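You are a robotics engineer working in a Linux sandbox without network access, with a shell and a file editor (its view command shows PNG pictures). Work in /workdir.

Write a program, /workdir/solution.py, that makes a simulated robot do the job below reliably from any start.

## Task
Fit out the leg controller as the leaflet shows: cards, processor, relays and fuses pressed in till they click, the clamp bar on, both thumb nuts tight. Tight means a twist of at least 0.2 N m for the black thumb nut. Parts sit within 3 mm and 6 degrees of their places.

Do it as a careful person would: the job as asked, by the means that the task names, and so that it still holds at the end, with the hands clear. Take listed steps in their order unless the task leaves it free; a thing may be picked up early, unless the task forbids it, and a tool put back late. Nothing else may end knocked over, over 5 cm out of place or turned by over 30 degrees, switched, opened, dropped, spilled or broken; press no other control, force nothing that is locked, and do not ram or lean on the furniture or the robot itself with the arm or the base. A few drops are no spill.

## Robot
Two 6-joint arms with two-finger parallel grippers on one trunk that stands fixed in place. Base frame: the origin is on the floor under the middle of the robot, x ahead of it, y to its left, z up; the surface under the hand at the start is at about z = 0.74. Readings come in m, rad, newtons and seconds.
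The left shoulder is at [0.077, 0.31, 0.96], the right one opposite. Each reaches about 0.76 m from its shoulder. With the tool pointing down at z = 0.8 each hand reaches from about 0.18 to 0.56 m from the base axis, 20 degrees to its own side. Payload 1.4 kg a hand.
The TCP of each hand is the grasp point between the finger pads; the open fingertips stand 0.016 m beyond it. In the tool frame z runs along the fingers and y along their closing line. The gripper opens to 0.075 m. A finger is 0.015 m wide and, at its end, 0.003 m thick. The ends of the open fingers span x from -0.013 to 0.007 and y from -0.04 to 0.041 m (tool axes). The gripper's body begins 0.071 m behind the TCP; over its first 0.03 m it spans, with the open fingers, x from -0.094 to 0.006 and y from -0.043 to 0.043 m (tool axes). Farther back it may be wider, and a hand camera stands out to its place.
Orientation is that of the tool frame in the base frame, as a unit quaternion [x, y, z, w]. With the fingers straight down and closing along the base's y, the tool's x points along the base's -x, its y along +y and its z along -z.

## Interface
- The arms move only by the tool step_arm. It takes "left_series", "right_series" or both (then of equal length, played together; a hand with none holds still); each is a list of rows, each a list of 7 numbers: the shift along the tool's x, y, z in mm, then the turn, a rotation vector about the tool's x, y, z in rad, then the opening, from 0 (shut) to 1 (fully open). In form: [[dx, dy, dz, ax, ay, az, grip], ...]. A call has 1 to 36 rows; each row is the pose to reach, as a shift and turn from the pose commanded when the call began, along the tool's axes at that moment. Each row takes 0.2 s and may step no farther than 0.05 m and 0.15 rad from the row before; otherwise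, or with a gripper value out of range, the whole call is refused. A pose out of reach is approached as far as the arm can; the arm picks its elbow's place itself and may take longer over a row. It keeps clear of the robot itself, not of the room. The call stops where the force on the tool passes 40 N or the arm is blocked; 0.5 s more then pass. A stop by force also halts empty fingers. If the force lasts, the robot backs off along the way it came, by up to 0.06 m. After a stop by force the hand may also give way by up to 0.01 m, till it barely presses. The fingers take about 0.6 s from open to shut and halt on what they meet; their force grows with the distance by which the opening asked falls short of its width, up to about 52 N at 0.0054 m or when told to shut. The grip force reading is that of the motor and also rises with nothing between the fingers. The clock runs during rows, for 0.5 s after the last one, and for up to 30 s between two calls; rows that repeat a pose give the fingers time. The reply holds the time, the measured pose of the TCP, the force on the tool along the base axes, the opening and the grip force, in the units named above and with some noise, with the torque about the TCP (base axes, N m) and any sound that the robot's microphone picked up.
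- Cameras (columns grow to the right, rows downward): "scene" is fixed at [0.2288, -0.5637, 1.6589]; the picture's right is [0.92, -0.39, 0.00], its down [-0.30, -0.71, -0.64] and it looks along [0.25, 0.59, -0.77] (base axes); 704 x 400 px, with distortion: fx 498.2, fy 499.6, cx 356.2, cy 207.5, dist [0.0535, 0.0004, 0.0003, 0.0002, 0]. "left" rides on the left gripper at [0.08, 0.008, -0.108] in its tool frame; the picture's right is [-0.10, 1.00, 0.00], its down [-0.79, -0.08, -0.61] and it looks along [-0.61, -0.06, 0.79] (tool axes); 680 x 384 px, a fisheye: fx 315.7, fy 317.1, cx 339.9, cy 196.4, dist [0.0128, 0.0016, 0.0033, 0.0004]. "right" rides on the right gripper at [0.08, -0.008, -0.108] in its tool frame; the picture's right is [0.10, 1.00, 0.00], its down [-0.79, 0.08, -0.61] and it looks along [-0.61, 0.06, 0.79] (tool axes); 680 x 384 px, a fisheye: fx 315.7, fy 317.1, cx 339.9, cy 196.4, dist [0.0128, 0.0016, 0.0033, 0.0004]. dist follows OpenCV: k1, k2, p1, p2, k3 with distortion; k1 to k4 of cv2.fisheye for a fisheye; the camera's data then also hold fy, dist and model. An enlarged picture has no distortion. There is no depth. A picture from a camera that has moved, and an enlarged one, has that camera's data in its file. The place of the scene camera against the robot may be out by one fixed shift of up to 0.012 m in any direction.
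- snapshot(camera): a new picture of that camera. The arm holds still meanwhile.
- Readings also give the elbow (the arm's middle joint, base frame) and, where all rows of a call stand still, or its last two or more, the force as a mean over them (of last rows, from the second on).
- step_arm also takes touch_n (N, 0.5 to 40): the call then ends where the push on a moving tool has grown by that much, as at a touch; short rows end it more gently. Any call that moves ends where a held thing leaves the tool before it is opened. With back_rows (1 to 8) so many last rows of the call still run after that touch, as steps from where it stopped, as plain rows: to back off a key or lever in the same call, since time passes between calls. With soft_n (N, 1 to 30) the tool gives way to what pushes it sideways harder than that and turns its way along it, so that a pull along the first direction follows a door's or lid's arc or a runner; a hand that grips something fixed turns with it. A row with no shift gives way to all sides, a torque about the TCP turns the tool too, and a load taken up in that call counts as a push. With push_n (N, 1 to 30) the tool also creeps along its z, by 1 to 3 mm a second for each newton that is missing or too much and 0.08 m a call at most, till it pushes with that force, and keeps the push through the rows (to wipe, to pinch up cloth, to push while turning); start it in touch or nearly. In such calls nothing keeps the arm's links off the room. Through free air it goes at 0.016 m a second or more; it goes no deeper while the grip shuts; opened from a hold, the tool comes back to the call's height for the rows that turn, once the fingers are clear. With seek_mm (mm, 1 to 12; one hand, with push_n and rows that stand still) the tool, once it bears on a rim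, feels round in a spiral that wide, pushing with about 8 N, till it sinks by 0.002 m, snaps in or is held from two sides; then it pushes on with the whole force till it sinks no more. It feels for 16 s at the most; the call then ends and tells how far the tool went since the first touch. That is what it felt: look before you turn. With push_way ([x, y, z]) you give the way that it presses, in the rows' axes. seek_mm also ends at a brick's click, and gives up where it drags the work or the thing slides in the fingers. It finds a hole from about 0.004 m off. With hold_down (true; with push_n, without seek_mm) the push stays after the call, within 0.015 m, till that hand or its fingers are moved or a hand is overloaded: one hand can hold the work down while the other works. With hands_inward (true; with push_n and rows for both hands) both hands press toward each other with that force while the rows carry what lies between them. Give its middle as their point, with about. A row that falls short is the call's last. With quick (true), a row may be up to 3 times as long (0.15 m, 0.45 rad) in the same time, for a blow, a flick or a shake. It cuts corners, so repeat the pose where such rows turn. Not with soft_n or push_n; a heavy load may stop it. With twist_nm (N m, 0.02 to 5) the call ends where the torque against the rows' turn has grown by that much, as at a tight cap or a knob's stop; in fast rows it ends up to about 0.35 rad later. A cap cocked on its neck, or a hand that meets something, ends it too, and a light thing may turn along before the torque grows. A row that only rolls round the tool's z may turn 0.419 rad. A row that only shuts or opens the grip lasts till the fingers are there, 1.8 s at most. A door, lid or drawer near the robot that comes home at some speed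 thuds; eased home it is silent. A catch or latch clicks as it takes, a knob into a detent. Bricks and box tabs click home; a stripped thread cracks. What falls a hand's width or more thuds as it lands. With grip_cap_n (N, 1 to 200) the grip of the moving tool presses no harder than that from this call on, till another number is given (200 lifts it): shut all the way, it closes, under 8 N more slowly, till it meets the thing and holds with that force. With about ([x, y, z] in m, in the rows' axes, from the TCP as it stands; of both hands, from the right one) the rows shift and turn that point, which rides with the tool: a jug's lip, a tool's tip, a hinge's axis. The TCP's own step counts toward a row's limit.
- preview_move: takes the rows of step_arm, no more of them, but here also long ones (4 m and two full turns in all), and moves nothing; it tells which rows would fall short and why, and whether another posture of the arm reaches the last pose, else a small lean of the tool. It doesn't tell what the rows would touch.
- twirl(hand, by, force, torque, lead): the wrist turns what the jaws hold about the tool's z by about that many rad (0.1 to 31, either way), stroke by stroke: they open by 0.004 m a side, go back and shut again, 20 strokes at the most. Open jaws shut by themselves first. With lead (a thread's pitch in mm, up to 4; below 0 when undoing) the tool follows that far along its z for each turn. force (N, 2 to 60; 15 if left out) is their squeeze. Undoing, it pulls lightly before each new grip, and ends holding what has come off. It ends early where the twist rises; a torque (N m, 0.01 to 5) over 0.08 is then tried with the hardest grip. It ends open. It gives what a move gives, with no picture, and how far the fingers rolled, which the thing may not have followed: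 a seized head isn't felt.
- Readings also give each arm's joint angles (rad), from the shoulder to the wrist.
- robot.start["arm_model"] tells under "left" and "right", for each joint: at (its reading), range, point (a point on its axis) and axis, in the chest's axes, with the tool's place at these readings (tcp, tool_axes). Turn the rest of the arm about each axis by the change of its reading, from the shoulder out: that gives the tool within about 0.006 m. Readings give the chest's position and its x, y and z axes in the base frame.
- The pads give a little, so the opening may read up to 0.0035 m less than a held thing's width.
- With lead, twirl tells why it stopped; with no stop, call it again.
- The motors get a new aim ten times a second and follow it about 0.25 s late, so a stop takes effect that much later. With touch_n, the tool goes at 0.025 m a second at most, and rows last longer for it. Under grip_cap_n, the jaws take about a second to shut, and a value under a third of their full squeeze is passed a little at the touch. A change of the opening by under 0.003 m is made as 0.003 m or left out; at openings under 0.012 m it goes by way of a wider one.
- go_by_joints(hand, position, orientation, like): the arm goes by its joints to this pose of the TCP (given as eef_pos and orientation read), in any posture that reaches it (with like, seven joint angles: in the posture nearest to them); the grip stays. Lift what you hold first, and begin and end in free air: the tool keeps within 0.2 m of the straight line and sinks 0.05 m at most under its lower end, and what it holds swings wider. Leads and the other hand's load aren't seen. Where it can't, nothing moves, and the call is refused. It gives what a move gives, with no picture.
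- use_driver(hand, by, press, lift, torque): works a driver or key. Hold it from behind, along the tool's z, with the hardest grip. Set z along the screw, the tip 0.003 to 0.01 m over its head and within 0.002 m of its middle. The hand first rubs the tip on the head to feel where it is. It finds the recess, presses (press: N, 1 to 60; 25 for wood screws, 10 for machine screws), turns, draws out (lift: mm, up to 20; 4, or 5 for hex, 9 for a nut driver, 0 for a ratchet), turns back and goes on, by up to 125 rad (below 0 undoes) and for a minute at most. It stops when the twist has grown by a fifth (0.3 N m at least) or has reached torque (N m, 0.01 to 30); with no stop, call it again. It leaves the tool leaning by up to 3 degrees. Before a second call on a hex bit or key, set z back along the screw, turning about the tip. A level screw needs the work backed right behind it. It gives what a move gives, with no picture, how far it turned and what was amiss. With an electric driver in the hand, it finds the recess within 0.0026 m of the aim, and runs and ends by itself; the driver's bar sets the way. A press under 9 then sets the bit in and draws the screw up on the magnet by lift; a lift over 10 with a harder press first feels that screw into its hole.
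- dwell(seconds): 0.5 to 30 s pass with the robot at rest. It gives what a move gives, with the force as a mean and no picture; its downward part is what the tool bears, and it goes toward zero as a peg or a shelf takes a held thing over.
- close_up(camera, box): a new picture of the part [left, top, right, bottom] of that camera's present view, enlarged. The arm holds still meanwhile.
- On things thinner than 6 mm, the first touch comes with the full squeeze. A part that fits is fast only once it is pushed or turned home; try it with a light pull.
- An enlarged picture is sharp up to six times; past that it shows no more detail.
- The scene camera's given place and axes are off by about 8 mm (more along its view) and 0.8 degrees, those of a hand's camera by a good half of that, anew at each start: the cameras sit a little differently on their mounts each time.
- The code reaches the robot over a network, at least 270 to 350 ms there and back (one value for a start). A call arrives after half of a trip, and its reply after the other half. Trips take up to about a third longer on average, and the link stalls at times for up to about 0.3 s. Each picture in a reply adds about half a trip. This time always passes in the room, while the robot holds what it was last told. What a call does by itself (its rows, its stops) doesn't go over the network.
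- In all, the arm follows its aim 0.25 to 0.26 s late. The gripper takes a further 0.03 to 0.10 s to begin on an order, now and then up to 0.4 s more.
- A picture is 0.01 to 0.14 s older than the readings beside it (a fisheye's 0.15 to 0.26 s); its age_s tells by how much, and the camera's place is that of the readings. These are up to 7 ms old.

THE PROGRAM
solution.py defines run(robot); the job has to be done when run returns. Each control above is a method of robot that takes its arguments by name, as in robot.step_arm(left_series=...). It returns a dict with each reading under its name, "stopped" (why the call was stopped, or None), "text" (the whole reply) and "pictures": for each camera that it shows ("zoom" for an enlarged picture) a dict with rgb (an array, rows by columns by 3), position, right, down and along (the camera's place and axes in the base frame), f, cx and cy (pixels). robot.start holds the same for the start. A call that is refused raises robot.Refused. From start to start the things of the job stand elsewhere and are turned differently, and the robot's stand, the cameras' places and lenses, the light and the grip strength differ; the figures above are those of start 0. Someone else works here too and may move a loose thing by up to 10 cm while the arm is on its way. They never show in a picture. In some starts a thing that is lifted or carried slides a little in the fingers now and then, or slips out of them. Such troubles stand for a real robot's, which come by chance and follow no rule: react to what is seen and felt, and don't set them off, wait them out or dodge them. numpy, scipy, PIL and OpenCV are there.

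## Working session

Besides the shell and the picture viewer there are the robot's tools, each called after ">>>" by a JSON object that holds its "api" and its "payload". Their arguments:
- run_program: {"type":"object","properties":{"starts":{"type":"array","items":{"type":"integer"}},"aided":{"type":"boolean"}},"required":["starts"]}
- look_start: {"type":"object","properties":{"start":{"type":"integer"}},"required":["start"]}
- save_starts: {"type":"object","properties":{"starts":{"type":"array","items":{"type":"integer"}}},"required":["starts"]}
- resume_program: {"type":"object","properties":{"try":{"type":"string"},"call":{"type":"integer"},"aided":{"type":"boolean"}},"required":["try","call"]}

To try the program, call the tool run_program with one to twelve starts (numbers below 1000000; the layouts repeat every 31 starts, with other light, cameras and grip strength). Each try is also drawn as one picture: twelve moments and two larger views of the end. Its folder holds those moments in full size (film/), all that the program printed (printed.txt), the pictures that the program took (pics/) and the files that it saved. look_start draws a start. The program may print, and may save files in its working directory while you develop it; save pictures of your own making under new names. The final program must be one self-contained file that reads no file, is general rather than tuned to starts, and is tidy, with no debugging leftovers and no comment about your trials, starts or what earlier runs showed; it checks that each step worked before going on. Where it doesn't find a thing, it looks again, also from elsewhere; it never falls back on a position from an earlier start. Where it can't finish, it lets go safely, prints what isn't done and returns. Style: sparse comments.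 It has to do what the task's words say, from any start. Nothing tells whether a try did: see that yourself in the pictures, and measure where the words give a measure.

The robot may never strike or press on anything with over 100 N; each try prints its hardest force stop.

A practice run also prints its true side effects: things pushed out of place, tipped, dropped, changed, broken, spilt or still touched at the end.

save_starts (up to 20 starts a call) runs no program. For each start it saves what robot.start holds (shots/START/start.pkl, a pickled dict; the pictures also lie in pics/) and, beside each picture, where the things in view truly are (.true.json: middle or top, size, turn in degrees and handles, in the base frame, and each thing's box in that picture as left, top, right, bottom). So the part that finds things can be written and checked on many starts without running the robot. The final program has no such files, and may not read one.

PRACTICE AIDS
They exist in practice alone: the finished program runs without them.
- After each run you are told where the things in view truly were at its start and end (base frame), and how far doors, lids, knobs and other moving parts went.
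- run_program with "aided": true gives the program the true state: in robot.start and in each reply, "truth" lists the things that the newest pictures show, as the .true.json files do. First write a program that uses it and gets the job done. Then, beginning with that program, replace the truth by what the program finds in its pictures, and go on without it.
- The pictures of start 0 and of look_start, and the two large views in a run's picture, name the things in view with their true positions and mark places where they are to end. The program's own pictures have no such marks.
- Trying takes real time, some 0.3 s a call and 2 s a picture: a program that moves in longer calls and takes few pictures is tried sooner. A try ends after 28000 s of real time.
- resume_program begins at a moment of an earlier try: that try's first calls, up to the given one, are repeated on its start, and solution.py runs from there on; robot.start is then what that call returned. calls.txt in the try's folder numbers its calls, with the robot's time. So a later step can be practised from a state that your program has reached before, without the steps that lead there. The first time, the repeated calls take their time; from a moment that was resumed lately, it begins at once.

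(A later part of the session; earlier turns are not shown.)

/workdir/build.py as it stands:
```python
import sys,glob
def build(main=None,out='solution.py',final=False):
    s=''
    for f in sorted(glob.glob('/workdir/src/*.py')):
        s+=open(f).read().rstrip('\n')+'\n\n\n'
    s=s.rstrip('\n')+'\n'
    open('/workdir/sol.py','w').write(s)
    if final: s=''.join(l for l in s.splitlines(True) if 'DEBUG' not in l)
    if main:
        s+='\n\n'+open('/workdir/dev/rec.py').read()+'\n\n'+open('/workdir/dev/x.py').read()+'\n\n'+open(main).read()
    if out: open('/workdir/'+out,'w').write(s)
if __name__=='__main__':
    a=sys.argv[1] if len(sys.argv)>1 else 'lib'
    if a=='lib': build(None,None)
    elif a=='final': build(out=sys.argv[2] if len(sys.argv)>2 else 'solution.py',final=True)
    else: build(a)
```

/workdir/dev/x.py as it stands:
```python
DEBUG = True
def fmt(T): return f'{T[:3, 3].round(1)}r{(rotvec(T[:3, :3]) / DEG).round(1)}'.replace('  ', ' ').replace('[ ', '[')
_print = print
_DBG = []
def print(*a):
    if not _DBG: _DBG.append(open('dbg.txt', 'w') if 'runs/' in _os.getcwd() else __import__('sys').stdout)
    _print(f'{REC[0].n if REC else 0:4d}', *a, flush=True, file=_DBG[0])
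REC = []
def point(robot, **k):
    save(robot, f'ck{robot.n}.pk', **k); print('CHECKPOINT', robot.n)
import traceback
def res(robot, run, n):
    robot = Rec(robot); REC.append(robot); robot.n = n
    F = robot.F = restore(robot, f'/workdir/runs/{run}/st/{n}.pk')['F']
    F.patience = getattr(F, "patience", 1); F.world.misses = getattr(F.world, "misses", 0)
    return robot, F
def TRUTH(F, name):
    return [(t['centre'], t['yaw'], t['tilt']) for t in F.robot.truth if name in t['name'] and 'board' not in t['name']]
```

>>> {"api": "run_program", "payload": {"starts": [382,413,161,163,169,156,158,160,162,164,165,166]}}

```text
start 382: the program ran to its end; ended at 2701 s after 1167 calls; force stops 0; side effects: none; picture: runs/073_start382/film.png
truly, at the start (base frame, m): leg controller chassis middle [0.513, 0.055, 0.785], turned 85.0 degrees; orange clamp bar middle [0.533, 0.338, 0.763], turned -84.0 degrees; purple motor card middle [0.459, 0.412, 0.775], turned -84.0 degrees; purple motor card middle [0.465, 0.357, 0.775], turned -84.0 degrees; purple motor card middle [0.47, 0.301, 0.775], turned -84.0 degrees; purple motor card middle [0.476, 0.245, 0.775], turned -84.0 degrees; yellow blade fuse middle [0.504, -0.3, 0.755], turned -131.0 degrees; green blade fuse middle [0.514, -0.193, 0.755], turned 7.0 degrees; orange blade fuse middle [0.429, -0.33, 0.75], turned -176.0 degrees; red blade fuse middle [0.456, -0.176, 0.755], turned 0.0 degrees; blue power relay middle [0.569, -0.338, 0.762], turned -79.0 degrees; blue power relay middle [0.571, -0.19, 0.762], turned -7.0 degrees; red processor module middle [0.547, -0.115, 0.762], turned 84.0 degrees; black thumb nut middle [0.631, 0.446, 0.747], turned -73.0 degrees; black thumb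 nut middle [0.422, 0.245, 0.75], turned 111.0 degrees; motor card board middle [0.525, 0.337, 0.753], turned -84.0 degrees
truly, at the end (base frame, m): leg controller chassis middle [0.51, 0.055, 0.785], turned 85.0 degrees; orange clamp bar middle [0.468, 0.059, 0.814], turned 85.0 degrees; purple motor card middle [0.47, 0.079, 0.787], turned 85.0 degrees; purple motor card middle [0.466, 0.044, 0.787], turned 85.0 degrees; purple motor card middle [0.473, 0.115, 0.787], turned 85.0 degrees; purple motor card middle [0.463, 0.008, 0.787], turned 85.0 degrees; yellow blade fuse middle [0.537, -0.05, 0.78], turned -95.0 degrees; green blade fuse middle [0.54, -0.024, 0.78], turned 85.0 degrees; orange blade fuse middle [0.542, 0.002, 0.78], turned -95.0 degrees; red blade fuse middle [0.545, 0.028, 0.78], turned -95.0 degrees; blue power relay middle [0.557, 0.151, 0.781], turned 85.0 degrees; blue power relay middle [0.553, 0.113, 0.781], turned 85.0 degrees; red processor module middle [0.549, 0.069, 0.776], turned 85.0 degrees; black thumb nut middle [0.458, -0.041, 0.825], turned 50.0 degrees; black thumb nut middle [0.477, 0.159, 0.825], turned 78.0 degrees; motor card board middle [0.524, 0.337, 0.753], turned -84.0 degrees

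start 413: the program ran to its end; ended at 2584 s after 1149 calls; force stops 0; side effects: none; picture: runs/073_start413/film.png
truly, at the start (base frame, m): leg controller chassis middle [0.513, 0.055, 0.785], turned 85.0 degrees; orange clamp bar middle [0.533, 0.338, 0.763], turned -84.0 degrees; purple motor card middle [0.459, 0.412, 0.775], turned -84.0 degrees; purple motor card middle [0.465, 0.357, 0.775], turned -84.0 degrees; purple motor card middle [0.47, 0.301, 0.775], turned -84.0 degrees; purple motor card middle [0.476, 0.245, 0.775], turned -84.0 degrees; yellow blade fuse middle [0.504, -0.3, 0.755], turned -131.0 degrees; green blade fuse middle [0.514, -0.193, 0.755], turned 7.0 degrees; orange blade fuse middle [0.429, -0.33, 0.75], turned -176.0 degrees; red blade fuse middle [0.456, -0.176, 0.755], turned 0.0 degrees; blue power relay middle [0.569, -0.338, 0.762], turned -79.0 degrees; blue power relay middle [0.571, -0.19, 0.762], turned -7.0 degrees; red processor module middle [0.547, -0.115, 0.762], turned 84.0 degrees; black thumb nut middle [0.631, 0.446, 0.747], turned -73.0 degrees; black thumb nut middle [0.422, 0.245, 0.75], turned 111.0 degrees; motor card board middle [0.525, 0.337, 0.753], turned -84.0 degrees
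truly, at the end (base frame, m): leg controller chassis middle [0.513, 0.055, 0.785], turned 85.0 degrees; orange clamp bar middle [0.471, 0.059, 0.814], turned -95.0 degrees; purple motor card middle [0.472, 0.08, 0.787], turned 85.0 degrees; purple motor card middle [0.466, 0.008, 0.787], turned 85.0 degrees; purple motor card middle [0.469, 0.044, 0.787], turned 85.0 degrees; purple motor card middle [0.476, 0.115, 0.787], turned 85.0 degrees; yellow blade fuse middle [0.541, -0.05, 0.78], turned -95.0 degrees; green blade fuse middle [0.544, -0.024, 0.78], turned -95.0 degrees; orange blade fuse middle [0.546, 0.002, 0.78], turned 85.0 degrees; red blade fuse middle [0.548, 0.028, 0.78], turned -95.0 degrees; blue power relay middle [0.559, 0.152, 0.781], turned -95.0 degrees; blue power relay middle [0.556, 0.114, 0.781], turned 85.0 degrees; red processor module middle [0.552, 0.07, 0.776], turned 85.0 degrees; black thumb nut middle [0.462, -0.041, 0.825], turned 144.0 degrees; black thumb nut middle [0.48, 0.159, 0.825], turned 67.0 degrees; motor card board middle [0.524, 0.337, 0.753], turned -84.0 degrees

start 161: the program ran to its end; ended at 2684 s after 1158 calls; force stops 0; side effects: none; picture: runs/073_start161/film.png
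truly, at the start (base frame, m): leg controller chassis middle [0.473, 0.051, 0.785], turned 76.0 degrees; orange clamp bar middle [0.538, 0.33, 0.763], turned -90.0 degrees; purple motor card middle [0.472, 0.412, 0.775], turned -90.0 degrees; purple motor card middle [0.472, 0.356, 0.775], turned -90.0 degrees; purple motor card middle [0.472, 0.3, 0.775], turned -90.0 degrees; purple motor card middle [0.419, 0.28, 0.753], turned 165.0 degrees; yellow blade fuse middle [0.434, -0.294, 0.755], turned -63.0 degrees; green blade fuse middle [0.478, -0.115, 0.755], turned 88.0 degrees; orange blade fuse middle [0.643, -0.051, 0.756], turned 151.0 degrees; red blade fuse middle [0.539, -0.223, 0.767], turned 145.0 degrees; blue power relay middle [0.584, -0.21, 0.762], turned 107.0 degrees; blue power relay middle [0.573, -0.275, 0.762], turned -31.0 degrees; red processor module middle [0.554, -0.158, 0.764], turned -90.0 degrees; black thumb nut middle [0.645, 0.265, 0.747], turned 139.0 degrees; black thumb nut middle [0.588, 0.275, 0.758], turned -90.0 degrees; motor card board middle [0.53, 0.33, 0.753], turned -90.0 degrees
truly, at the end (base frame, m): leg controller chassis middle [0.472, 0.051, 0.785], turned 75.0 degrees; orange clamp bar middle [0.432, 0.062, 0.814], turned -105.0 degrees; purple motor card middle [0.427, 0.047, 0.787], turned 75.0 degrees; purple motor card middle [0.445, 0.117, 0.787], turned 75.0 degrees; purple motor card middle [0.436, 0.082, 0.787], turned 75.0 degrees; purple motor card middle [0.418, 0.012, 0.787], turned 75.0 degrees; yellow blade fuse middle [0.482, -0.057, 0.78], turned -105.0 degrees; green blade fuse middle [0.489, -0.032, 0.78], turned -105.0 degrees; orange blade fuse middle [0.495, -0.007, 0.78], turned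 75.0 degrees; red blade fuse middle [0.502, 0.019, 0.78], turned 75.0 degrees; blue power relay middle [0.533, 0.139, 0.781], turned 75.0 degrees; blue power relay middle [0.524, 0.102, 0.782], turned -105.0 degrees; red processor module middle [0.513, 0.059, 0.776], turned 75.0 degrees; black thumb nut middle [0.456, 0.159, 0.825], turned 17.0 degrees; black thumb nut middle [0.406, -0.035, 0.825], turned -177.0 degrees; motor card board middle [0.53, 0.33, 0.753], turned -90.0 degrees

start 163: the program ran to its end; ended at 2665 s after 1221 calls; force stops 0; side effects: none; picture: runs/073_start163/film.png
truly, at the start (base frame, m): leg controller chassis middle [0.511, 0.059, 0.785], turned 160.0 degrees; orange clamp bar middle [0.523, 0.33, 0.763], turned -83.0 degrees; purple motor card middle [0.447, 0.403, 0.775], turned -83.0 degrees; purple motor card middle [0.454, 0.347, 0.775], turned -83.0 degrees; purple motor card middle [0.501, 0.274, 0.764], turned -173.0 degrees; purple motor card middle [0.467, 0.236, 0.775], turned -83.0 degrees; yellow blade fuse middle [0.462, -0.382, 0.744], turned -46.0 degrees; green blade fuse middle [0.51, -0.137, 0.755], turned 35.0 degrees; orange blade fuse middle [0.635, -0.369, 0.744], turned -165.0 degrees; red blade fuse middle [0.559, -0.092, 0.75], turned 89.0 degrees; blue power relay middle [0.516, -0.256, 0.762], turned -19.0 degrees; blue power relay middle [0.596, -0.094, 0.758], turned 90.0 degrees; red processor module middle [0.555, -0.158, 0.764], turned -90.0 degrees; black thumb nut middle [0.413, 0.464, 0.753], turned 18.0 degrees; black thumb nut middle [0.567, 0.318, 0.758], turned 3.0 degrees; motor card board middle [0.515, 0.329, 0.753], turned -83.0 degrees
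truly, at the end (base frame, m): leg controller chassis middle [0.511, 0.058, 0.785], turned 160.0 degrees; orange clamp bar middle [0.497, 0.018, 0.814], turned -20.0 degrees; purple motor card middle [0.477, 0.026, 0.787], turned 160.0 degrees; purple motor card middle [0.511, 0.013, 0.787], turned 160.0 degrees; purple motor card middle [0.545, 0.001, 0.787], turned 160.0 degrees; purple motor card middle [0.443, 0.038, 0.787], turned 160.0 degrees; yellow blade fuse middle [0.62, 0.058, 0.78], turned -20.0 degrees; green blade fuse middle [0.595, 0.067, 0.78], turned -20.0 degrees; orange blade fuse middle [0.571, 0.077, 0.78], turned -20.0 degrees; red blade fuse middle [0.546, 0.085, 0.78], turned 160.0 degrees; blue power relay middle [0.466, 0.115, 0.781], turned -20.0 degrees; blue power relay middle [0.43, 0.128, 0.781], turned 160.0 degrees; red processor module middle [0.507, 0.1, 0.776], turned 160.0 degrees; black thumb nut middle [0.59, -0.016, 0.825], turned -111.0 degrees; black thumb nut middle [0.403, 0.053, 0.825], turned 45.0 degrees; motor card board middle [0.515, 0.329, 0.753], turned -83.0 degrees

start 169: the program ran to its end; ended at 3123 s after 1366 calls; force stops 0; side effects: none; picture: runs/073_start169/film.png
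truly, at the start (base frame, m): leg controller chassis middle [0.518, 0.067, 0.785], turned -1.0 degrees; orange clamp bar middle [0.545, 0.345, 0.763], turned -79.0 degrees; purple motor card middle [0.465, 0.413, 0.775], turned -79.0 degrees; purple motor card middle [0.476, 0.358, 0.775], turned -79.0 degrees; purple motor card middle [0.46, 0.321, 0.763], turned -79.0 degrees; purple motor card middle [0.503, 0.214, 0.756], turned 174.0 degrees; yellow blade fuse middle [0.518, -0.28, 0.755], turned 28.0 degrees; green blade fuse middle [0.48, -0.065, 0.744], turned -105.0 degrees; orange blade fuse middle [0.745, -0.345, 0.744], turned -167.0 degrees; red blade fuse middle [0.484, -0.179, 0.755], turned -8.0 degrees; blue power relay middle [0.573, -0.206, 0.762], turned 150.0 degrees; blue power relay middle [0.401, -0.209, 0.754], turned 170.0 degrees; red processor module middle [0.522, -0.097, 0.76], turned 23.0 degrees; black thumb nut middle [0.45, 0.448, 0.758], turned -66.0 degrees; black thumb nut middle [0.63, 0.226, 0.751], turned 162.0 degrees; fuse and relay board middle [0.53, -0.23, 0.753], turned -90.0 degrees
truly, at the end (base frame, m): leg controller chassis middle [0.517, 0.068, 0.785], turned 1.0 degrees; orange clamp bar middle [0.517, 0.11, 0.814], turned 1.0 degrees; purple motor card middle [0.465, 0.11, 0.787], turned 1.0 degrees; purple motor card middle [0.501, 0.11, 0.787], turned 1.0 degrees; purple motor card middle [0.537, 0.111, 0.787], turned 1.0 degrees; purple motor card middle [0.573, 0.111, 0.787], turned 1.0 degrees; yellow blade fuse middle [0.416, 0.029, 0.78], turned -179.0 degrees; green blade fuse middle [0.442, 0.03, 0.78], turned 1.0 degrees; orange blade fuse middle [0.468, 0.03, 0.78], turned 1.0 degrees; red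 blade fuse middle [0.494, 0.03, 0.78], turned -179.0 degrees; blue power relay middle [0.58, 0.031, 0.781], turned 1.0 degrees; blue power relay middle [0.618, 0.032, 0.781], turned -179.0 degrees; red processor module middle [0.536, 0.031, 0.776], turned 1.0 degrees; black thumb nut middle [0.417, 0.11, 0.825], turned -11.0 degrees; black thumb nut middle [0.617, 0.111, 0.825], turned 121.0 degrees; motor card board middle [0.538, 0.344, 0.753], turned -79.0 degrees

start 156: the program ran to its end; ended at 2777 s after 1255 calls; force stops 0; side effects: none; picture: runs/073_start156/film.png
truly, at the start (base frame, m): leg controller chassis middle [0.497, -0.07, 0.785], turned 3.0 degrees; orange clamp bar middle [0.548, 0.226, 0.763], turned -92.0 degrees; purple motor card middle [0.484, 0.31, 0.775], turned -92.0 degrees; purple motor card middle [0.482, 0.254, 0.775], turned -92.0 degrees; purple motor card middle [0.481, 0.198, 0.775], turned -92.0 degrees; purple motor card middle [0.457, 0.11, 0.756], turned 1.0 degrees; yellow blade fuse middle [0.562, -0.362, 0.755], turned 100.0 degrees; green blade fuse middle [0.484, -0.219, 0.755], turned -176.0 degrees; orange blade fuse middle [0.475, -0.445, 0.755], turned -76.0 degrees; red blade fuse middle [0.458, -0.273, 0.755], turned -108.0 degrees; blue power relay middle [0.609, -0.494, 0.754], turned -59.0 degrees; blue power relay middle [0.413, -0.437, 0.751], turned 7.0 degrees; red processor module middle [0.537, -0.205, 0.762], turned -174.0 degrees; black thumb nut middle [0.505, 0.361, 0.752], turned 149.0 degrees; black thumb nut middle [0.621, 0.248, 0.758], turned 126.0 degrees; fuse and relay board middle [0.53, -0.326, 0.753], turned -87.0 degrees
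truly, at the end (base frame, m): leg controller chassis middle [0.497, -0.069, 0.785], turned 3.0 degrees; orange clamp bar middle [0.495, -0.028, 0.814], turned -177.0 degrees; purple motor card middle [0.551, -0.024, 0.787], turned 3.0 degrees; purple motor card middle [0.48, -0.028, 0.787], turned 3.0 degrees; purple motor card middle [0.444, -0.029, 0.787], turned 3.0 degrees; purple motor card middle [0.515, -0.026, 0.787], turned 3.0 degrees; yellow blade fuse middle [0.397, -0.111, 0.78], turned -177.0 degrees; green blade fuse middle [0.423, -0.11, 0.78], turned -177.0 degrees; orange blade fuse middle [0.449, -0.109, 0.78], turned -177.0 degrees; red blade fuse middle [0.475, -0.108, 0.78], turned 3.0 degrees; blue power relay middle [0.561, -0.104, 0.781], turned -177.0 degrees; blue power relay middle [0.598, -0.102, 0.782], turned -177.0 degrees; red processor module middle [0.517, -0.106, 0.776], turned 3.0 degrees; black thumb nut middle [0.595, -0.022, 0.825], turned -177.0 degrees; black thumb nut middle [0.395, -0.032, 0.825], turned 109.0 degrees; fuse and relay board middle [0.53, -0.326, 0.753], turned -87.0 degrees

start 158: the program ran to its end; ended at 2696 s after 1255 calls; force stops 0; side effects: none; picture: runs/073_start158/film.png
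truly, at the start (base frame, m): leg controller chassis middle [0.528, 0.135, 0.785], turned -172.0 degrees; orange clamp bar middle [0.53, 0.386, 0.763], turned -85.0 degrees; purple motor card middle [0.457, 0.46, 0.775], turned -84.0 degrees; purple motor card middle [0.462, 0.405, 0.775], turned -84.0 degrees; purple motor card middle [0.467, 0.351, 0.776], turned -85.0 degrees; purple motor card middle [0.447, 0.324, 0.762], turned 95.0 degrees; yellow blade fuse middle [0.49, -0.317, 0.75], turned -94.0 degrees; green blade fuse middle [0.523, -0.16, 0.755], turned 2.0 degrees; orange blade fuse middle [0.592, -0.255, 0.755], turned 164.0 degrees; red blade fuse middle [0.55, -0.065, 0.755], turned 90.0 degrees; blue power relay middle [0.469, -0.235, 0.762], turned -17.0 degrees; blue power relay middle [0.583, -0.209, 0.762], turned 32.0 degrees; red processor module middle [0.555, -0.108, 0.764], turned -90.0 degrees; black thumb nut middle [0.576, 0.483, 0.758], turned 104.0 degrees; black thumb nut middle [0.431, 0.516, 0.753], turned -176.0 degrees; motor card board middle [0.522, 0.385, 0.753], turned -85.0 degrees
truly, at the end (base frame, m): leg controller chassis middle [0.528, 0.135, 0.785], turned -172.0 degrees; orange clamp bar middle [0.534, 0.093, 0.814], turned 8.0 degrees; purple motor card middle [0.513, 0.091, 0.787], turned -172.0 degrees; purple motor card middle [0.478, 0.086, 0.787], turned -172.0 degrees; purple motor card middle [0.585, 0.1, 0.787], turned -172.0 degrees; purple motor card middle [0.549, 0.095, 0.787], turned -172.0 degrees; yellow blade fuse middle [0.624, 0.186, 0.78], turned 8.0 degrees; green blade fuse middle [0.599, 0.182, 0.78], turned 8.0 degrees; orange blade fuse middle [0.573, 0.179, 0.78], turned -172.0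 degrees; red blade fuse middle [0.547, 0.176, 0.78], turned 8.0 degrees; blue power relay middle [0.424, 0.159, 0.781], turned -172.0 degrees; blue power relay middle [0.462, 0.164, 0.781], turned -172.0 degrees; red processor module middle [0.505, 0.17, 0.776], turned -172.0 degrees; black thumb nut middle [0.435, 0.08, 0.825], turned 77.0 degrees; black thumb nut middle [0.633, 0.106, 0.825], turned 2.0 degrees; motor card board middle [0.522, 0.385, 0.753], turned -84.0 degrees

start 160: the program ran to its end; ended at 2268 s after 1019 calls; force stops 0; side effects: none; picture: runs/073_start160/film.png
truly, at the start (base frame, m): leg controller chassis middle [0.509, 0.132, 0.785], turned -91.0 degrees; orange clamp bar middle [0.535, 0.428, 0.763], turned -91.0 degrees; purple motor card middle [0.47, 0.51, 0.775], turned -90.0 degrees; purple motor card middle [0.469, 0.454, 0.775], turned -90.0 degrees; purple motor card middle [0.469, 0.398, 0.775], turned -90.0 degrees; purple motor card middle [0.457, 0.298, 0.754], turned -79.0 degrees; yellow blade fuse middle [0.52, -0.273, 0.75], turned -82.0 degrees; green blade fuse middle [0.438, -0.072, 0.755], turned -169.0 degrees; orange blade fuse middle [0.562, -0.103, 0.755], turned 161.0 degrees; red blade fuse middle [0.468, -0.102, 0.768], turned -90.0 degrees; blue power relay middle [0.535, -0.171, 0.762], turned -162.0 degrees; blue power relay middle [0.435, -0.233, 0.762], turned -163.0 degrees; red processor module middle [0.555, -0.058, 0.764], turned -90.0 degrees; black thumb nut middle [0.585, 0.409, 0.758], turned -75.0 degrees; black thumb nut middle [0.595, 0.353, 0.758], turned -77.0 degrees; fuse and relay board middle [0.53, -0.13, 0.753], turned -90.0 degrees
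truly, at the end (base frame, m): leg controller chassis middle [0.509, 0.132, 0.785], turned -91.0 degrees; orange clamp bar middle [0.55, 0.132, 0.814], turned 90.0 degrees; purple motor card middle [0.55, 0.147, 0.787], turned -91.0 degrees; purple motor card middle [0.551, 0.183, 0.787], turned -91.0 degrees; purple motor card middle [0.55, 0.111, 0.787], turned -91.0 degrees; purple motor card middle [0.55, 0.075, 0.787], turned -91.0 degrees; yellow blade fuse middle [0.471, 0.235, 0.78], turned -91.0 degrees; green blade fuse middle [0.471, 0.209, 0.78], turned -91.0 degrees; orange blade fuse middle [0.471, 0.183, 0.78], turned -91.0 degrees; red blade fuse middle [0.471, 0.157, 0.78], turned -91.0 degrees; blue power relay middle [0.469, 0.033, 0.781], turned -91.0 degrees; blue power relay middle [0.47, 0.071, 0.781], turned -91.0 degrees; red processor module middle [0.47, 0.115, 0.776], turned -91.0 degrees; black thumb nut middle [0.55, 0.032, 0.825], turned -138.0 degrees; black thumb nut middle [0.552, 0.232, 0.825], turned -28.0 degrees; motor card board middle [0.527, 0.428, 0.753], turned -91.0 degrees

start 162: the program ran to its end; ended at 2964 s after 1384 calls; force stops 0; side effects: none; picture: runs/073_start162/film.png
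truly, at the start (base frame, m): leg controller chassis middle [0.506, 0.054, 0.785], turned 171.0 degrees; orange clamp bar middle [0.517, 0.328, 0.763], turned -88.0 degrees; purple motor card middle [0.449, 0.408, 0.775], turned -88.0 degrees; purple motor card middle [0.451, 0.352, 0.775], turned -88.0 degrees; purple motor card middle [0.452, 0.296, 0.775], turned -88.0 degrees; purple motor card middle [0.437, 0.27, 0.76], turned 91.0 degrees; yellow blade fuse middle [0.536, -0.27, 0.755], turned 50.0 degrees; green blade fuse middle [0.489, -0.109, 0.755], turned 91.0 degrees; orange blade fuse middle [0.605, -0.262, 0.755], turned -19.0 degrees; red blade fuse middle [0.553, -0.194, 0.755], turned 41.0 degrees; blue power relay middle [0.503, -0.345, 0.762], turned -111.0 degrees; blue power relay middle [0.599, -0.32, 0.762], turned -48.0 degrees; red processor module middle [0.556, -0.115, 0.762], turned -125.0 degrees; black thumb nut middle [0.575, 0.32, 0.758], turned -76.0 degrees; black thumb nut middle [0.585, 0.41, 0.758], turned -73.0 degrees; motor card board middle [0.509, 0.328, 0.753], turned -88.0 degrees
truly, at the end (base frame, m): leg controller chassis middle [0.506, 0.053, 0.785], turned 171.0 degrees; orange clamp bar middle [0.5, 0.011, 0.814], turned -9.0 degrees; purple motor card middle [0.48, 0.014, 0.787], turned 171.0 degrees; purple motor card middle [0.551, 0.003, 0.787], turned 171.0 degrees; purple motor card middle [0.444, 0.02, 0.787], turned 171.0 degrees; purple motor card middle [0.515, 0.009, 0.787], turned 171.0 degrees; yellow blade fuse middle [0.613, 0.074, 0.78], turned -9.0 degrees; green blade fuse middle [0.587, 0.079, 0.78], turned -9.0 degrees; orange blade fuse middle [0.562, 0.083, 0.78], turned -9.0 degrees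; red blade fuse middle [0.536, 0.087, 0.78], turned -9.0 degrees; blue power relay middle [0.451, 0.099, 0.781], turned -9.0 degrees; blue power relay middle [0.413, 0.105, 0.781], turned -9.0 degrees; red processor module middle [0.494, 0.093, 0.776], turned 171.0 degrees; black thumb nut middle [0.401, 0.026, 0.825], turned -151.0 degrees; black thumb nut middle [0.599, -0.004, 0.825], turned -153.0 degrees; motor card board middle [0.51, 0.328, 0.753], turned -88.0 degrees

start 164: the program ran to its end; ended at 2291 s after 1047 calls; force stops 0; side effects: none; picture: runs/073_start164/film.png
truly, at the start (base frame, m): leg controller chassis middle [0.52, 0.05, 0.785], turned -90.0 degrees; orange clamp bar middle [0.554, 0.328, 0.763], turned -89.0 degrees; purple motor card middle [0.487, 0.409, 0.775], turned -89.0 degrees; purple motor card middle [0.488, 0.353, 0.775], turned -89.0 degrees; purple motor card middle [0.489, 0.297, 0.775], turned -89.0 degrees; purple motor card middle [0.49, 0.241, 0.775], turned -89.0 degrees; yellow blade fuse middle [0.451, -0.292, 0.755], turned -77.0 degrees; green blade fuse middle [0.483, -0.093, 0.75], turned 93.0 degrees; orange blade fuse middle [0.48, -0.379, 0.744], turned -85.0 degrees; red blade fuse middle [0.462, -0.232, 0.755], turned -27.0 degrees; blue power relay middle [0.507, -0.312, 0.762], turned 175.0 degrees; blue power relay middle [0.561, -0.369, 0.755], turned -102.0 degrees; red processor module middle [0.533, -0.202, 0.765], turned -170.0 degrees; black thumb nut middle [0.601, 0.418, 0.758], turned -11.0 degrees; black thumb nut middle [0.595, 0.32, 0.758], turned -176.0 degrees; motor card board middle [0.546, 0.328, 0.753], turned -89.0 degrees
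truly, at the end (base frame, m): leg controller chassis middle [0.521, 0.05, 0.785], turned -90.0 degrees; orange clamp bar middle [0.563, 0.05, 0.814], turned 90.0 degrees; purple motor card middle [0.562, 0.101, 0.787], turned -90.0 degrees; purple motor card middle [0.563, -0.007, 0.787], turned -90.0 degrees; purple motor card middle [0.563, 0.065, 0.787], turned -90.0 degrees; purple motor card middle [0.563, 0.029, 0.787], turned -90.0 degrees; yellow blade fuse middle [0.483, 0.151, 0.78], turned -90.0 degrees; green blade fuse middle [0.483, 0.125, 0.78], turned -90.0 degrees; orange blade fuse middle [0.483, 0.099, 0.78], turned 90.0 degrees; red blade fuse middle [0.483, 0.073, 0.781], turned -90.0 degrees; blue power relay middle [0.483, -0.013, 0.781], turned -90.0 degrees; blue power relay middle [0.483, -0.051, 0.781], turned 90.0 degrees; red processor module middle [0.483, 0.032, 0.776], turned -90.0 degrees; black thumb nut middle [0.563, 0.15, 0.825], turned -156.0 degrees; black thumb nut middle [0.563, -0.05, 0.825], turned 172.0 degrees; motor card board middle [0.546, 0.328, 0.753], turned -89.0 degrees

start 165: the program ran to its end; ended at 2370 s after 1026 calls; force stops 0; side effects: none; picture: runs/073_start165/film.png
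truly, at the start (base frame, m): leg controller chassis middle [0.513, 0.055, 0.785], turned 85.0 degrees; orange clamp bar middle [0.533, 0.338, 0.763], turned -84.0 degrees; purple motor card middle [0.459, 0.412, 0.775], turned -84.0 degrees; purple motor card middle [0.465, 0.356, 0.775], turned -84.0 degrees; purple motor card middle [0.47, 0.301, 0.775], turned -84.0 degrees; purple motor card middle [0.476, 0.245, 0.775], turned -84.0 degrees; yellow blade fuse middle [0.504, -0.3, 0.755], turned -131.0 degrees; green blade fuse middle [0.514, -0.193, 0.755], turned 7.0 degrees; orange blade fuse middle [0.429, -0.33, 0.75], turned -176.0 degrees; red blade fuse middle [0.455, -0.177, 0.755], turned 0.0 degrees; blue power relay middle [0.568, -0.338, 0.762], turned -79.0 degrees; blue power relay middle [0.571, -0.191, 0.762], turned -7.0 degrees; red processor module middle [0.547, -0.115, 0.762], turned 84.0 degrees; black thumb nut middle [0.632, 0.446, 0.747], turned -73.0 degrees; black thumb nut middle [0.423, 0.245, 0.75], turned 111.0 degrees; fuse and relay board middle [0.534, -0.229, 0.753], turned -85.0 degrees
truly, at the end (base frame, m): leg controller chassis middle [0.511, 0.055, 0.785], turned 85.0 degrees; orange clamp bar middle [0.469, 0.058, 0.814], turned 85.0 degrees; purple motor card middle [0.47, 0.079, 0.787], turned 85.0 degrees; purple motor card middle [0.467, 0.043, 0.787], turned 85.0 degrees; purple motor card middle [0.473, 0.115, 0.787], turned 85.0 degrees; purple motor card middle [0.464, 0.007, 0.787], turned 85.0 degrees; yellow blade fuse middle [0.54, -0.05, 0.78], turned -95.0 degrees; green blade fuse middle [0.542, -0.024, 0.78], turned -95.0 degrees; orange blade fuse middle [0.544, 0.002, 0.78], turned 85.0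 degrees; red blade fuse middle [0.546, 0.028, 0.78], turned -95.0 degrees; blue power relay middle [0.557, 0.152, 0.781], turned 85.0 degrees; blue power relay middle [0.554, 0.114, 0.781], turned -95.0 degrees; red processor module middle [0.55, 0.07, 0.776], turned 85.0 degrees; black thumb nut middle [0.46, -0.041, 0.825], turned 155.0 degrees; black thumb nut middle [0.477, 0.158, 0.825], turned 85.0 degrees; motor card board middle [0.525, 0.337, 0.753], turned -84.0 degrees

start 166: the program ran to its end; ended at 2593 s after 1135 calls; force stops 0; side effects: none; picture: runs/073_start166/film.png
truly, at the start (base frame, m): leg controller chassis middle [0.504, 0.055, 0.785], turned 159.0 degrees; orange clamp bar middle [0.526, 0.329, 0.763], turned -86.0 degrees; purple motor card middle [0.454, 0.405, 0.775], turned -85.0 degrees; purple motor card middle [0.459, 0.349, 0.775], turned -85.0 degrees; purple motor card middle [0.463, 0.293, 0.775], turned -85.0 degrees; purple motor card middle [0.446, 0.214, 0.758], turned 92.0 degrees; yellow blade fuse middle [0.451, -0.357, 0.755], turned -64.0 degrees; green blade fuse middle [0.463, -0.18, 0.755], turned 5.0 degrees; orange blade fuse middle [0.6, -0.115, 0.755], turned -19.0 degrees; red blade fuse middle [0.55, -0.195, 0.755], turned -2.0 degrees; blue power relay middle [0.601, -0.309, 0.762], turned 79.0 degrees; blue power relay middle [0.49, -0.355, 0.762], turned -104.0 degrees; red processor module middle [0.538, -0.119, 0.763], turned 138.0 degrees; black thumb nut middle [0.481, 0.458, 0.752], turned 178.0 degrees; black thumb nut middle [0.591, 0.223, 0.758], turned 47.0 degrees; motor card board middle [0.519, 0.328, 0.753], turned -86.0 degrees
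truly, at the end (base frame, m): leg controller chassis middle [0.504, 0.055, 0.785], turned 159.0 degrees; orange clamp bar middle [0.49, 0.015, 0.814], turned -21.0 degrees; purple motor card middle [0.47, 0.023, 0.787], turned 159.0 degrees; purple motor card middle [0.504, 0.01, 0.787], turned 159.0 degrees; purple motor card middle [0.436, 0.036, 0.787], turned 159.0 degrees; purple motor card middle [0.537, -0.003, 0.787], turned 159.0 degrees; yellow blade fuse middle [0.613, 0.054, 0.78], turned -21.0 degrees; green blade fuse middle [0.589, 0.063, 0.78], turned -21.0 degrees; orange blade fuse middle [0.565, 0.073, 0.78], turned -21.0 degrees; red blade fuse middle [0.54, 0.082, 0.78], turned 159.0 degrees; blue power relay middle [0.46, 0.112, 0.781], turned 159.0 degrees; blue power relay middle [0.424, 0.126, 0.781], turned 159.0 degrees; red processor module middle [0.501, 0.097, 0.776], turned 159.0 degrees; black thumb nut middle [0.583, -0.02, 0.825], turned -12.0 degrees; black thumb nut middle [0.396, 0.051, 0.825], turned 113.0 degrees; motor card board middle [0.519, 0.328, 0.753], turned -86.0 degrees
```

```bash
cd /workdir; dev/sm 073 12 | cut -c1-140; for d in runs/073_start*; do echo "${d##*_}: rises $(grep -c ' rise ' $d/dbg.txt) max $(grep ' rise ' $d/dbg.txt | awk '{print $3}' | sort -n | tail -3 | tr '\n' ' ') lean $(grep -c leaning $d/dbg.txt) shift $(grep -c Shifted $d/dbg.txt) twist $(grep -c ' twist ' $d/dbg.txt) blocked $(grep -c blocked $d/dbg.txt)"; done; grep -H leaning runs/073_start*/dbg.txt | sed 's/  */ /g' | awk '$4<$5 || $6>2.5' | head -30
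```

```text
== 073_start156: 71 111 151 207 246 324 361 413 487 564 623 663 841 1254  2052s
 837 twists [0.16, 0.28, 0.41, 0.42]
 935 TROUBLE Awkward the thumb nut does not go onto its stud 
1250 twists [0.29, 0.44, 0.58]
1255 END []
== 073_start158: 73 114 152 231 339 400 456 515 573 630 686 726 900 1254  1946s
 896 twists [0.32, 0.4, 0.52]
1051 TROUBLE Trouble the thumb nut is not on its stud 
1214 twists [0.22, 0.43, 0.41]
1218 TROUBLE Trouble the thumb nut is not on its stud 
1250 twists [0.36, 0.32, 0.3, 0.57, 0.66]
1255 END []
== 073_start160: 70 108 144 201 245 301 373 418 492 550 607 652 828 1018  1700s
 310 TROUBLE Lost the relay is not where it was 
 646 TROUBLE Trouble the clamp bar is not home 
 824 twists [0.21, 0.3, 0.36, 0.48, 0.53]
1014 twists [0.04, 0.17, 0.34, 0.36, 0.53, 0.41]
1019 END []
== 073_start161: 95 131 172 228 307 363 419 455 548 604 661 729 904 1157  2009s
 900 twists [0.28, 0.27, 0.26, 0.37, 0.45]
 983 TROUBLE Trouble the thumb nut is not home 
1153 twists [0.25, 0.31, 0.52, 0.5]
1158 END []
== 073_start162: 70 109 148 202 239 333 411 488 584 642 700 737 1017 1383  2162s
 254 TROUBLE Trouble the fingers did not get round the relay 
 498 TROUBLE Lost the orange fuse is not where it was 
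 826 TROUBLE Awkward the thumb nut does not go onto its stud 
1013 twists [0.35, 0.46, 0.38]
1379 twists [0.19, 0.24, 0.26, 0.39, 0.49]
1384 END []
== 073_start163: 72 108 145 237 315 371 429 503 578 662 719 758 946 1220  2003s
 163 TROUBLE Awkward the motor card sits askew in the fingers 
 942 twists [0.24, 0.38, 0.47]
1216 twists [0.35, 0.31, 0.46, 0.47]
1221 END []
== 073_start164: 70 107 141 179 217 272 329 387 443 500 556 614 823 1046  1715s
 819 twists [0.28, 0.18, 0.33, 0.38, 0.47]
1042 twists [0.21, 0.33, 0.33, 0.25, 0.58, 0.44]
1047 END []
== 073_start165: 73 113 149 188 230 285 346 403 462 521 577 614 804 1025  1772s
 800 twists [0.29, 0.4, 0.39]
 808 TROUBLE Lost the thumb nut is not where it was 
1021 twists [0.4, 0.5]
1026 END []
== 073_start166: 68 106 146 203 239 296 374 433 488 569 632 670 856 1134  1926s
 852 twists [0.33, 0.38, 0.34, 0.29, 0.54]
1130 twists [0.32, 0.41, 0.42]
1135 END []
== 073_start169: 73 135 211 332 371 431 492 549 631 712 853 920 1092 1365  2222s
 779 TROUBLE Trouble the yellow fuse is not home 
 809 TROUBLE Shifted the chassis is not where it was 
 871 TROUBLE Trouble the left arm was stopped in row 6 (left hand): the held thing left the tool; the commanded pose is now the measured one
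 873 TROUBLE Lost the clamp bar has left the fingers 
1088 twists [0.25, 0.17, 0.33, 0.45, 0.52]
1361 twists [0.29, 0.32, 0.33, 0.26, 0.54, 0.58]
1366 END []
== 073_start382: 70 106 143 182 262 319 379 453 509 567 629 682 855 1166  1992s
 851 twists [0.23, 0.34, 0.38, 0.41]
 940 TROUBLE Awkward the thumb nut does not go onto its stud 
 961 TROUBLE Lost the thumb nut is not where it was 
1162 twists [0.38, 0.37]
1167 END []
== 073_start413: 73 111 151 191 400 459 517 572 626 686 743 781 962 1148  1839s
 352 TROUBLE Awkward the processor is held awkwardly 
 958 twists [0.31, 0.35, 0.32, 0.26, 0.5, 0.53]
1144 twists [0.26, 0.41, 0.53]
1149 END []
start156: rises 1 max 1.3  lean 0 shift 0 twist 0 blocked 0
start158: rises 2 max 8.1 19.9  lean 0 shift 0 twist 0 blocked 0
start160: rises 1 max 4.7  lean 0 shift 0 twist 0 blocked 0
start161: rises 2 max 1.1 3.7  lean 0 shift 0 twist 0 blocked 1
start162: rises 3 max 0.1 2.6 21.7  lean 0 shift 0 twist 0 blocked 0
start163: rises 1 max 0.1  lean 2 shift 0 twist 0 blocked 0
start164: rises 1 max 0.7  lean 0 shift 0 twist 0 blocked 0
start165: rises 0 max  lean 0 shift 0 twist 0 blocked 0
start166: rises 1 max 0.3  lean 0 shift 0 twist 0 blocked 0
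start169: rises 1 max 11.1  lean 0 shift 1 twist 0 blocked 0
start382: rises 0 max  lean 0 shift 0 twist 0 blocked 0
start413: rises 0 max  lean 0 shift 0 twist 0 blocked 0
```

```bash
cd /workdir && W=170 dev/lg 073_start169 735 880 | grep -v -e ' miss ' -e ' shut ' -e stroke; echo; W=170 dev/lg 073_start161 930 1000 | grep -v -e ' miss ' -e ' shut '
```

```text
 751 bring left 0.5 0.5 False
 753 offset [-1. -6.2 37.6]r[-0.3 -0.1 -0.8]
 756 offset [1.1 0.9 21.4]r[0. 0.1 0.4]
 762 landed [0.2 0.2 9.9]r[-0. -0.2 0.1] [0. 0.]
 765 offset [0.2 0.1 6.8]r[0.2 0.1 0.1]
 766 press 13 [1.8 -1.6 -6. ]r[0.2 0.3 -0.1]
 767 press 16 [0.9 -0.4 -10.2]r[-0.3 0. -0.3]
 768 press 19 [1.9 -2.4 -6.1]r[0.7 0.5 -0. ]
 769 press 22 [3. -3.3 -6.6]r[0.4 0.3 0. ]
 770 press 25 [2.4 -2.7 -5.7]r[0.3 0.3 -0. ]
 772 offset [-2. 1.8 6.8]r[0.2 0.4 0.1]
 779 pushed? 0.44 0.44 [ 0.5 1.4 -0.2]
 779 inspect yellow fuse 0.58 0.67 [408.9 35.1 781.1]r[-0.8 90.3 1.3] 90 [ 6.5 2.2 -6.3]
 779 stands [-1.8 4.9 5.5]r[-1.2 90.2 1.6]
 779 TROUBLE Trouble the yellow fuse is not home 
 785 inspect yellow fuse 0.53 0.69 [409.1 35.1 781. ]r[-1. 89.7 1.1] 1 [ 0.2 -0. 0. ]
 785 stands [-1.6 4.8 5.4]r[-1.3 89.7 1.4]
 785 cost 5.3
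 785 plan yellow fuse ('left', '[-14.5 0. 0.4]r[0. 75. 0.]', 28.8, '[409.4 35.1 794.7]r[-1.8 164.7 0.3]')
 797 lifted [-0.2 0.66 -0.93] [ 1.53 -1.67 4.76]
 799 bring left inf 4.3 ('[0. -3.3 22.9]r[-119.3 119.3 15.7]', '[337.3 -106.8 855. ]r[17. 40.3 -84.7]')
 803 pushed? 0.18 0.17 [ 0.4 -0.3 -0.4]
 807 pushed? 0.09 0.1 [ 0.6 -2.3 -0. ]
 809 TROUBLE Shifted the chassis is not where it was 
 814 recover 0.57 349 [-0. -0.1 -0.3]r[-0.2 0.1 0. ]
 815 bring left inf 6.4 ('[8.5 0. 31.2]r[173.9 0. -46.6]', '[342.5 -103. 855. ]r[16.5 37.7 -91. ]')
 833 bring right 1.4 1.4 False
 835 offset [-4.3 -4.3 31.5]r[-0.3 0.8 0.7]
 838 offset [-0.5 1.5 20.8]r[0. -0.1 -0. ]
 844 landed [0.9 0.8 10.8]r[0.2 0.1 -0. ] [0. 0.]
 847 offset [-0.1 -0.2 6.4]r[0.2 0.1 0.2]
 848 press 13 [-2.4 0.1 -3.1]r[-0.3 0.1 -0.2]
 849 ! None snap
 849 press 16 [-0.7 0.2 0.2]r[-0.3 -0.1 0.1]
 853 time yellow fuse 1432 97
 856 pushed? 0.35 0.19 [-5.7 8.1 -0.2]
 858 inspect clamp bar 0.7 0 [539.7 346.5 760.4]r[1.3 -1. -79. ] 3 [-0.2 0.7 1. ]
 858 cost 0.5
 858 plan clamp bar ('left', '[-37.6 0. 13.8]r[0. 165. 0.]', 20.0, '[532.2 383.3 773.1]r[106.5 128.7 -12.3]')
 860 pushed? 0.36 0.23 [-1.5 6.2 -2. ]
 863 pushed? 0.24 0.16 [-1.6 6.1 -1.5]
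 870 lifted [-0.56 -0.24 -1.14] [ 2.49 -0.32 5.84]
 871 ! stopped in row 6 (left hand): the held thing left the tool; the commanded pose is now the measured one None
 871 TROUBLE Trouble the left arm was stopped in row 6 (left hand): the held thing left the tool; the commanded pose is now the measured one 
 873 TROUBLE Lost the clamp bar has left the fingers 

 936 landed [-0.5 -2.2 14. ]r[-0.6 -0.1 -0. ] [0. 0.]
 938 ! stopped in row 2 (left hand): it sank and bears again, or is held from two sides; the commanded pose is now the measured one None
 940 offset [-1.3 -11.9 7.8]r[-5.3 -0.1 -0. ]
 948 offset [0.9 2.9 20.8]r[18.6 5. -0.8]
 954 landed [-0.3 -2. 13.7]r[-0.7 0. 0. ] [ 0.45 -0.27]
 956 ! stopped in row 2 (left hand): the arm was blocked; the commanded pose is now the measured one None
 958 pushed? 0.43 0.45 [-1. 0.1 1.8]
 958 offset [-2.9 -10.4 14.1]r[-13. 1.5 0.2]
 965 offset [-0.1 0.6 21.7]r[-6.1 -1.7 -0.1]
 972 landed [-0.2 -3.4 13.3]r[-1.1 0.1 0. ] [-0.88 0.53]
 976 offset [0.4 -3.2 8.8]r[-0.9 0.3 0. ]
 983 inspect thumb nut 0.48 0.8 [449. 161.7 828.1]r[-40. 9.4 -154.6] 30 [ 0.3 -0.3 -0.3]
 983 stands [-0.1 -0. 9.8]r[28.5 6.9 -1.7]
 983 TROUBLE Trouble the thumb nut is not home 
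 989 inspect thumb nut 0.51 0.44 [448.6 162.1 827.5]r[-47.3 3.9 -170.6] 2 [-0.2 0.4 -0.7]
 989 stands [0.1 0.4 9.2]r[30.3 7.2 -1.9]
 989 cost 1.9
 989 plan thumb nut ('left', '[5. -1.3 18.9]r[-168.8 22.2 45.2]', 25.4, '[454.1 162.6 846.3]r[-16.7 -177.9 6.9]')
```

```bash
cd /workdir && grep -v -e holder -e cand -e ' way ' -e anchored runs/073_start158/dbg.txt | awk '($1>=1020 && $1<=1066) || ($1>=1205 && $1<=1255)' | sed 's/  */ /g' | cut -c1-150
```

```text
1026 stroke 5 5.7 25.0 0.04 False
1030 sight 0.86 112 0.9 352 [-0. 0.1 -0.7] 0.1
1030 nut [0. -0.1 5.5]r[0.1 -0.1 0. ]
1033 stroke 6 5.5 24.4 0.07 False
1040 stroke 7 5.2 25.0 0.04 False
1047 stroke 8 5.0 24.7 0.03 False
1051 pushed? 0.42 0.76 [ 0.7 -0.6 0.9]
1051 sight 0.81 110 0.89 343 [-0.7 3.7 -2.3] 0.6
1051 TROUBLE Trouble the thumb nut is not on its stud 
1053 rise 19.9 1.04 [-0. 0. 0.]
1058 pushed? 0.39 0.38 [ 3.1 0.4 -4. ]
1058 inspect thumb nut 0.42 0.81 [631.7 107.8 821.7]r[ 3.3 -2.5 -173.2] 2 [ 0. -3.8 0.3]
1058 stands [-0.1 1. 3.4]r[1.8 2. -0. ]
1058 tighten left 13 [7.1 1.1 21.7]r[162.8 12.4 -67.4]
1060 sight 0.66 126 0.9 465 [-0.1 0.3 1.6] 0.2
1060 nut [0. -0.3 5. ]r[0.2 -0. 0. ]
1066 sight 0.79 115 0.92 381 [-0.1 0.2 -0.1] 0.1
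1066 nut [0. -0.2 4.9]r[0.1 -0. 0. ]
1214 twists [0.22, 0.43, 0.41]
1218 pushed? 0.39 0.64 [ 2.2 2.1 -1.4]
1218 sight 0.06 105 0.45 380 [-0.1 -0.1 -1.3] 0.2
1218 sight 0.74 75 0.78 325 [ 7.1 5.2 -7.3] 0.7
1218 TROUBLE Trouble the thumb nut is not on its stud 
1220 rise 8.1 1.12 [ 0. 0. -0.]
1225 pushed? 0.39 0.38 [ 5.6 1.1 -5.5]
1225 inspect thumb nut 0.43 0.71 [631.5 107.6 817.9]r[-4.1 -0.9 108.4] 3 [-7.5 -5.8 6.7]
1225 stands [-0.1 0.3 -0.4]r[1.8 3.1 -0.1]
1225 tighten left 12 [7.1 0.8 21.7]r[163.9 9. -67.9]
1227 sight 0.58 126 0.88 467 [-0.1 0.7 1.1] 0.1
1227 nut [0. -0.7 0.7]r[0.1 0. -0. ]
1232 sight 0.69 119 0.91 398 [-0.1 0.6 0.4] 0.2
1232 nut [0.1 -0.6 1.1]r[0.2 -0. 0. ]
1239 stroke 0 1.1 24.7 0.23 True
1250 twists [0.36, 0.32, 0.3, 0.57, 0.66]
1254 sight 0.7 119 0.89 416 [-0. 0. -0.7] 0.2
1254 nut [-0. -0. 0.4]r[0.1 0.2 -0. ]
1254 time thumb nut 1946 105
1255 END []
```

```bash
cd /workdir && python3 build.py final && python3 -m dev.lint solution.py; wc solution.py; cp solution.py old/final_074.py; mkdir -p old/src_074 && cp src/* old/src_074/ 2>/dev/null; grep -n -i -E "debug|dbg|trial|start [0-9]|open\(|imwrite|truth|pickle|np\.save|todo" solution.py | head -20; grep -c "#" solution.py; grep -n "print(" solution.py
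```

```text
never read: set()
3080 lines
twice: [] []
  3080  19185 152216 solution.py
19
3068:        print('Giving up:', self.trouble)
3080:    print('Not done: ' + ', '.join(kind.name for kind in left) if left else 'The leg controller is fitted out.')
```

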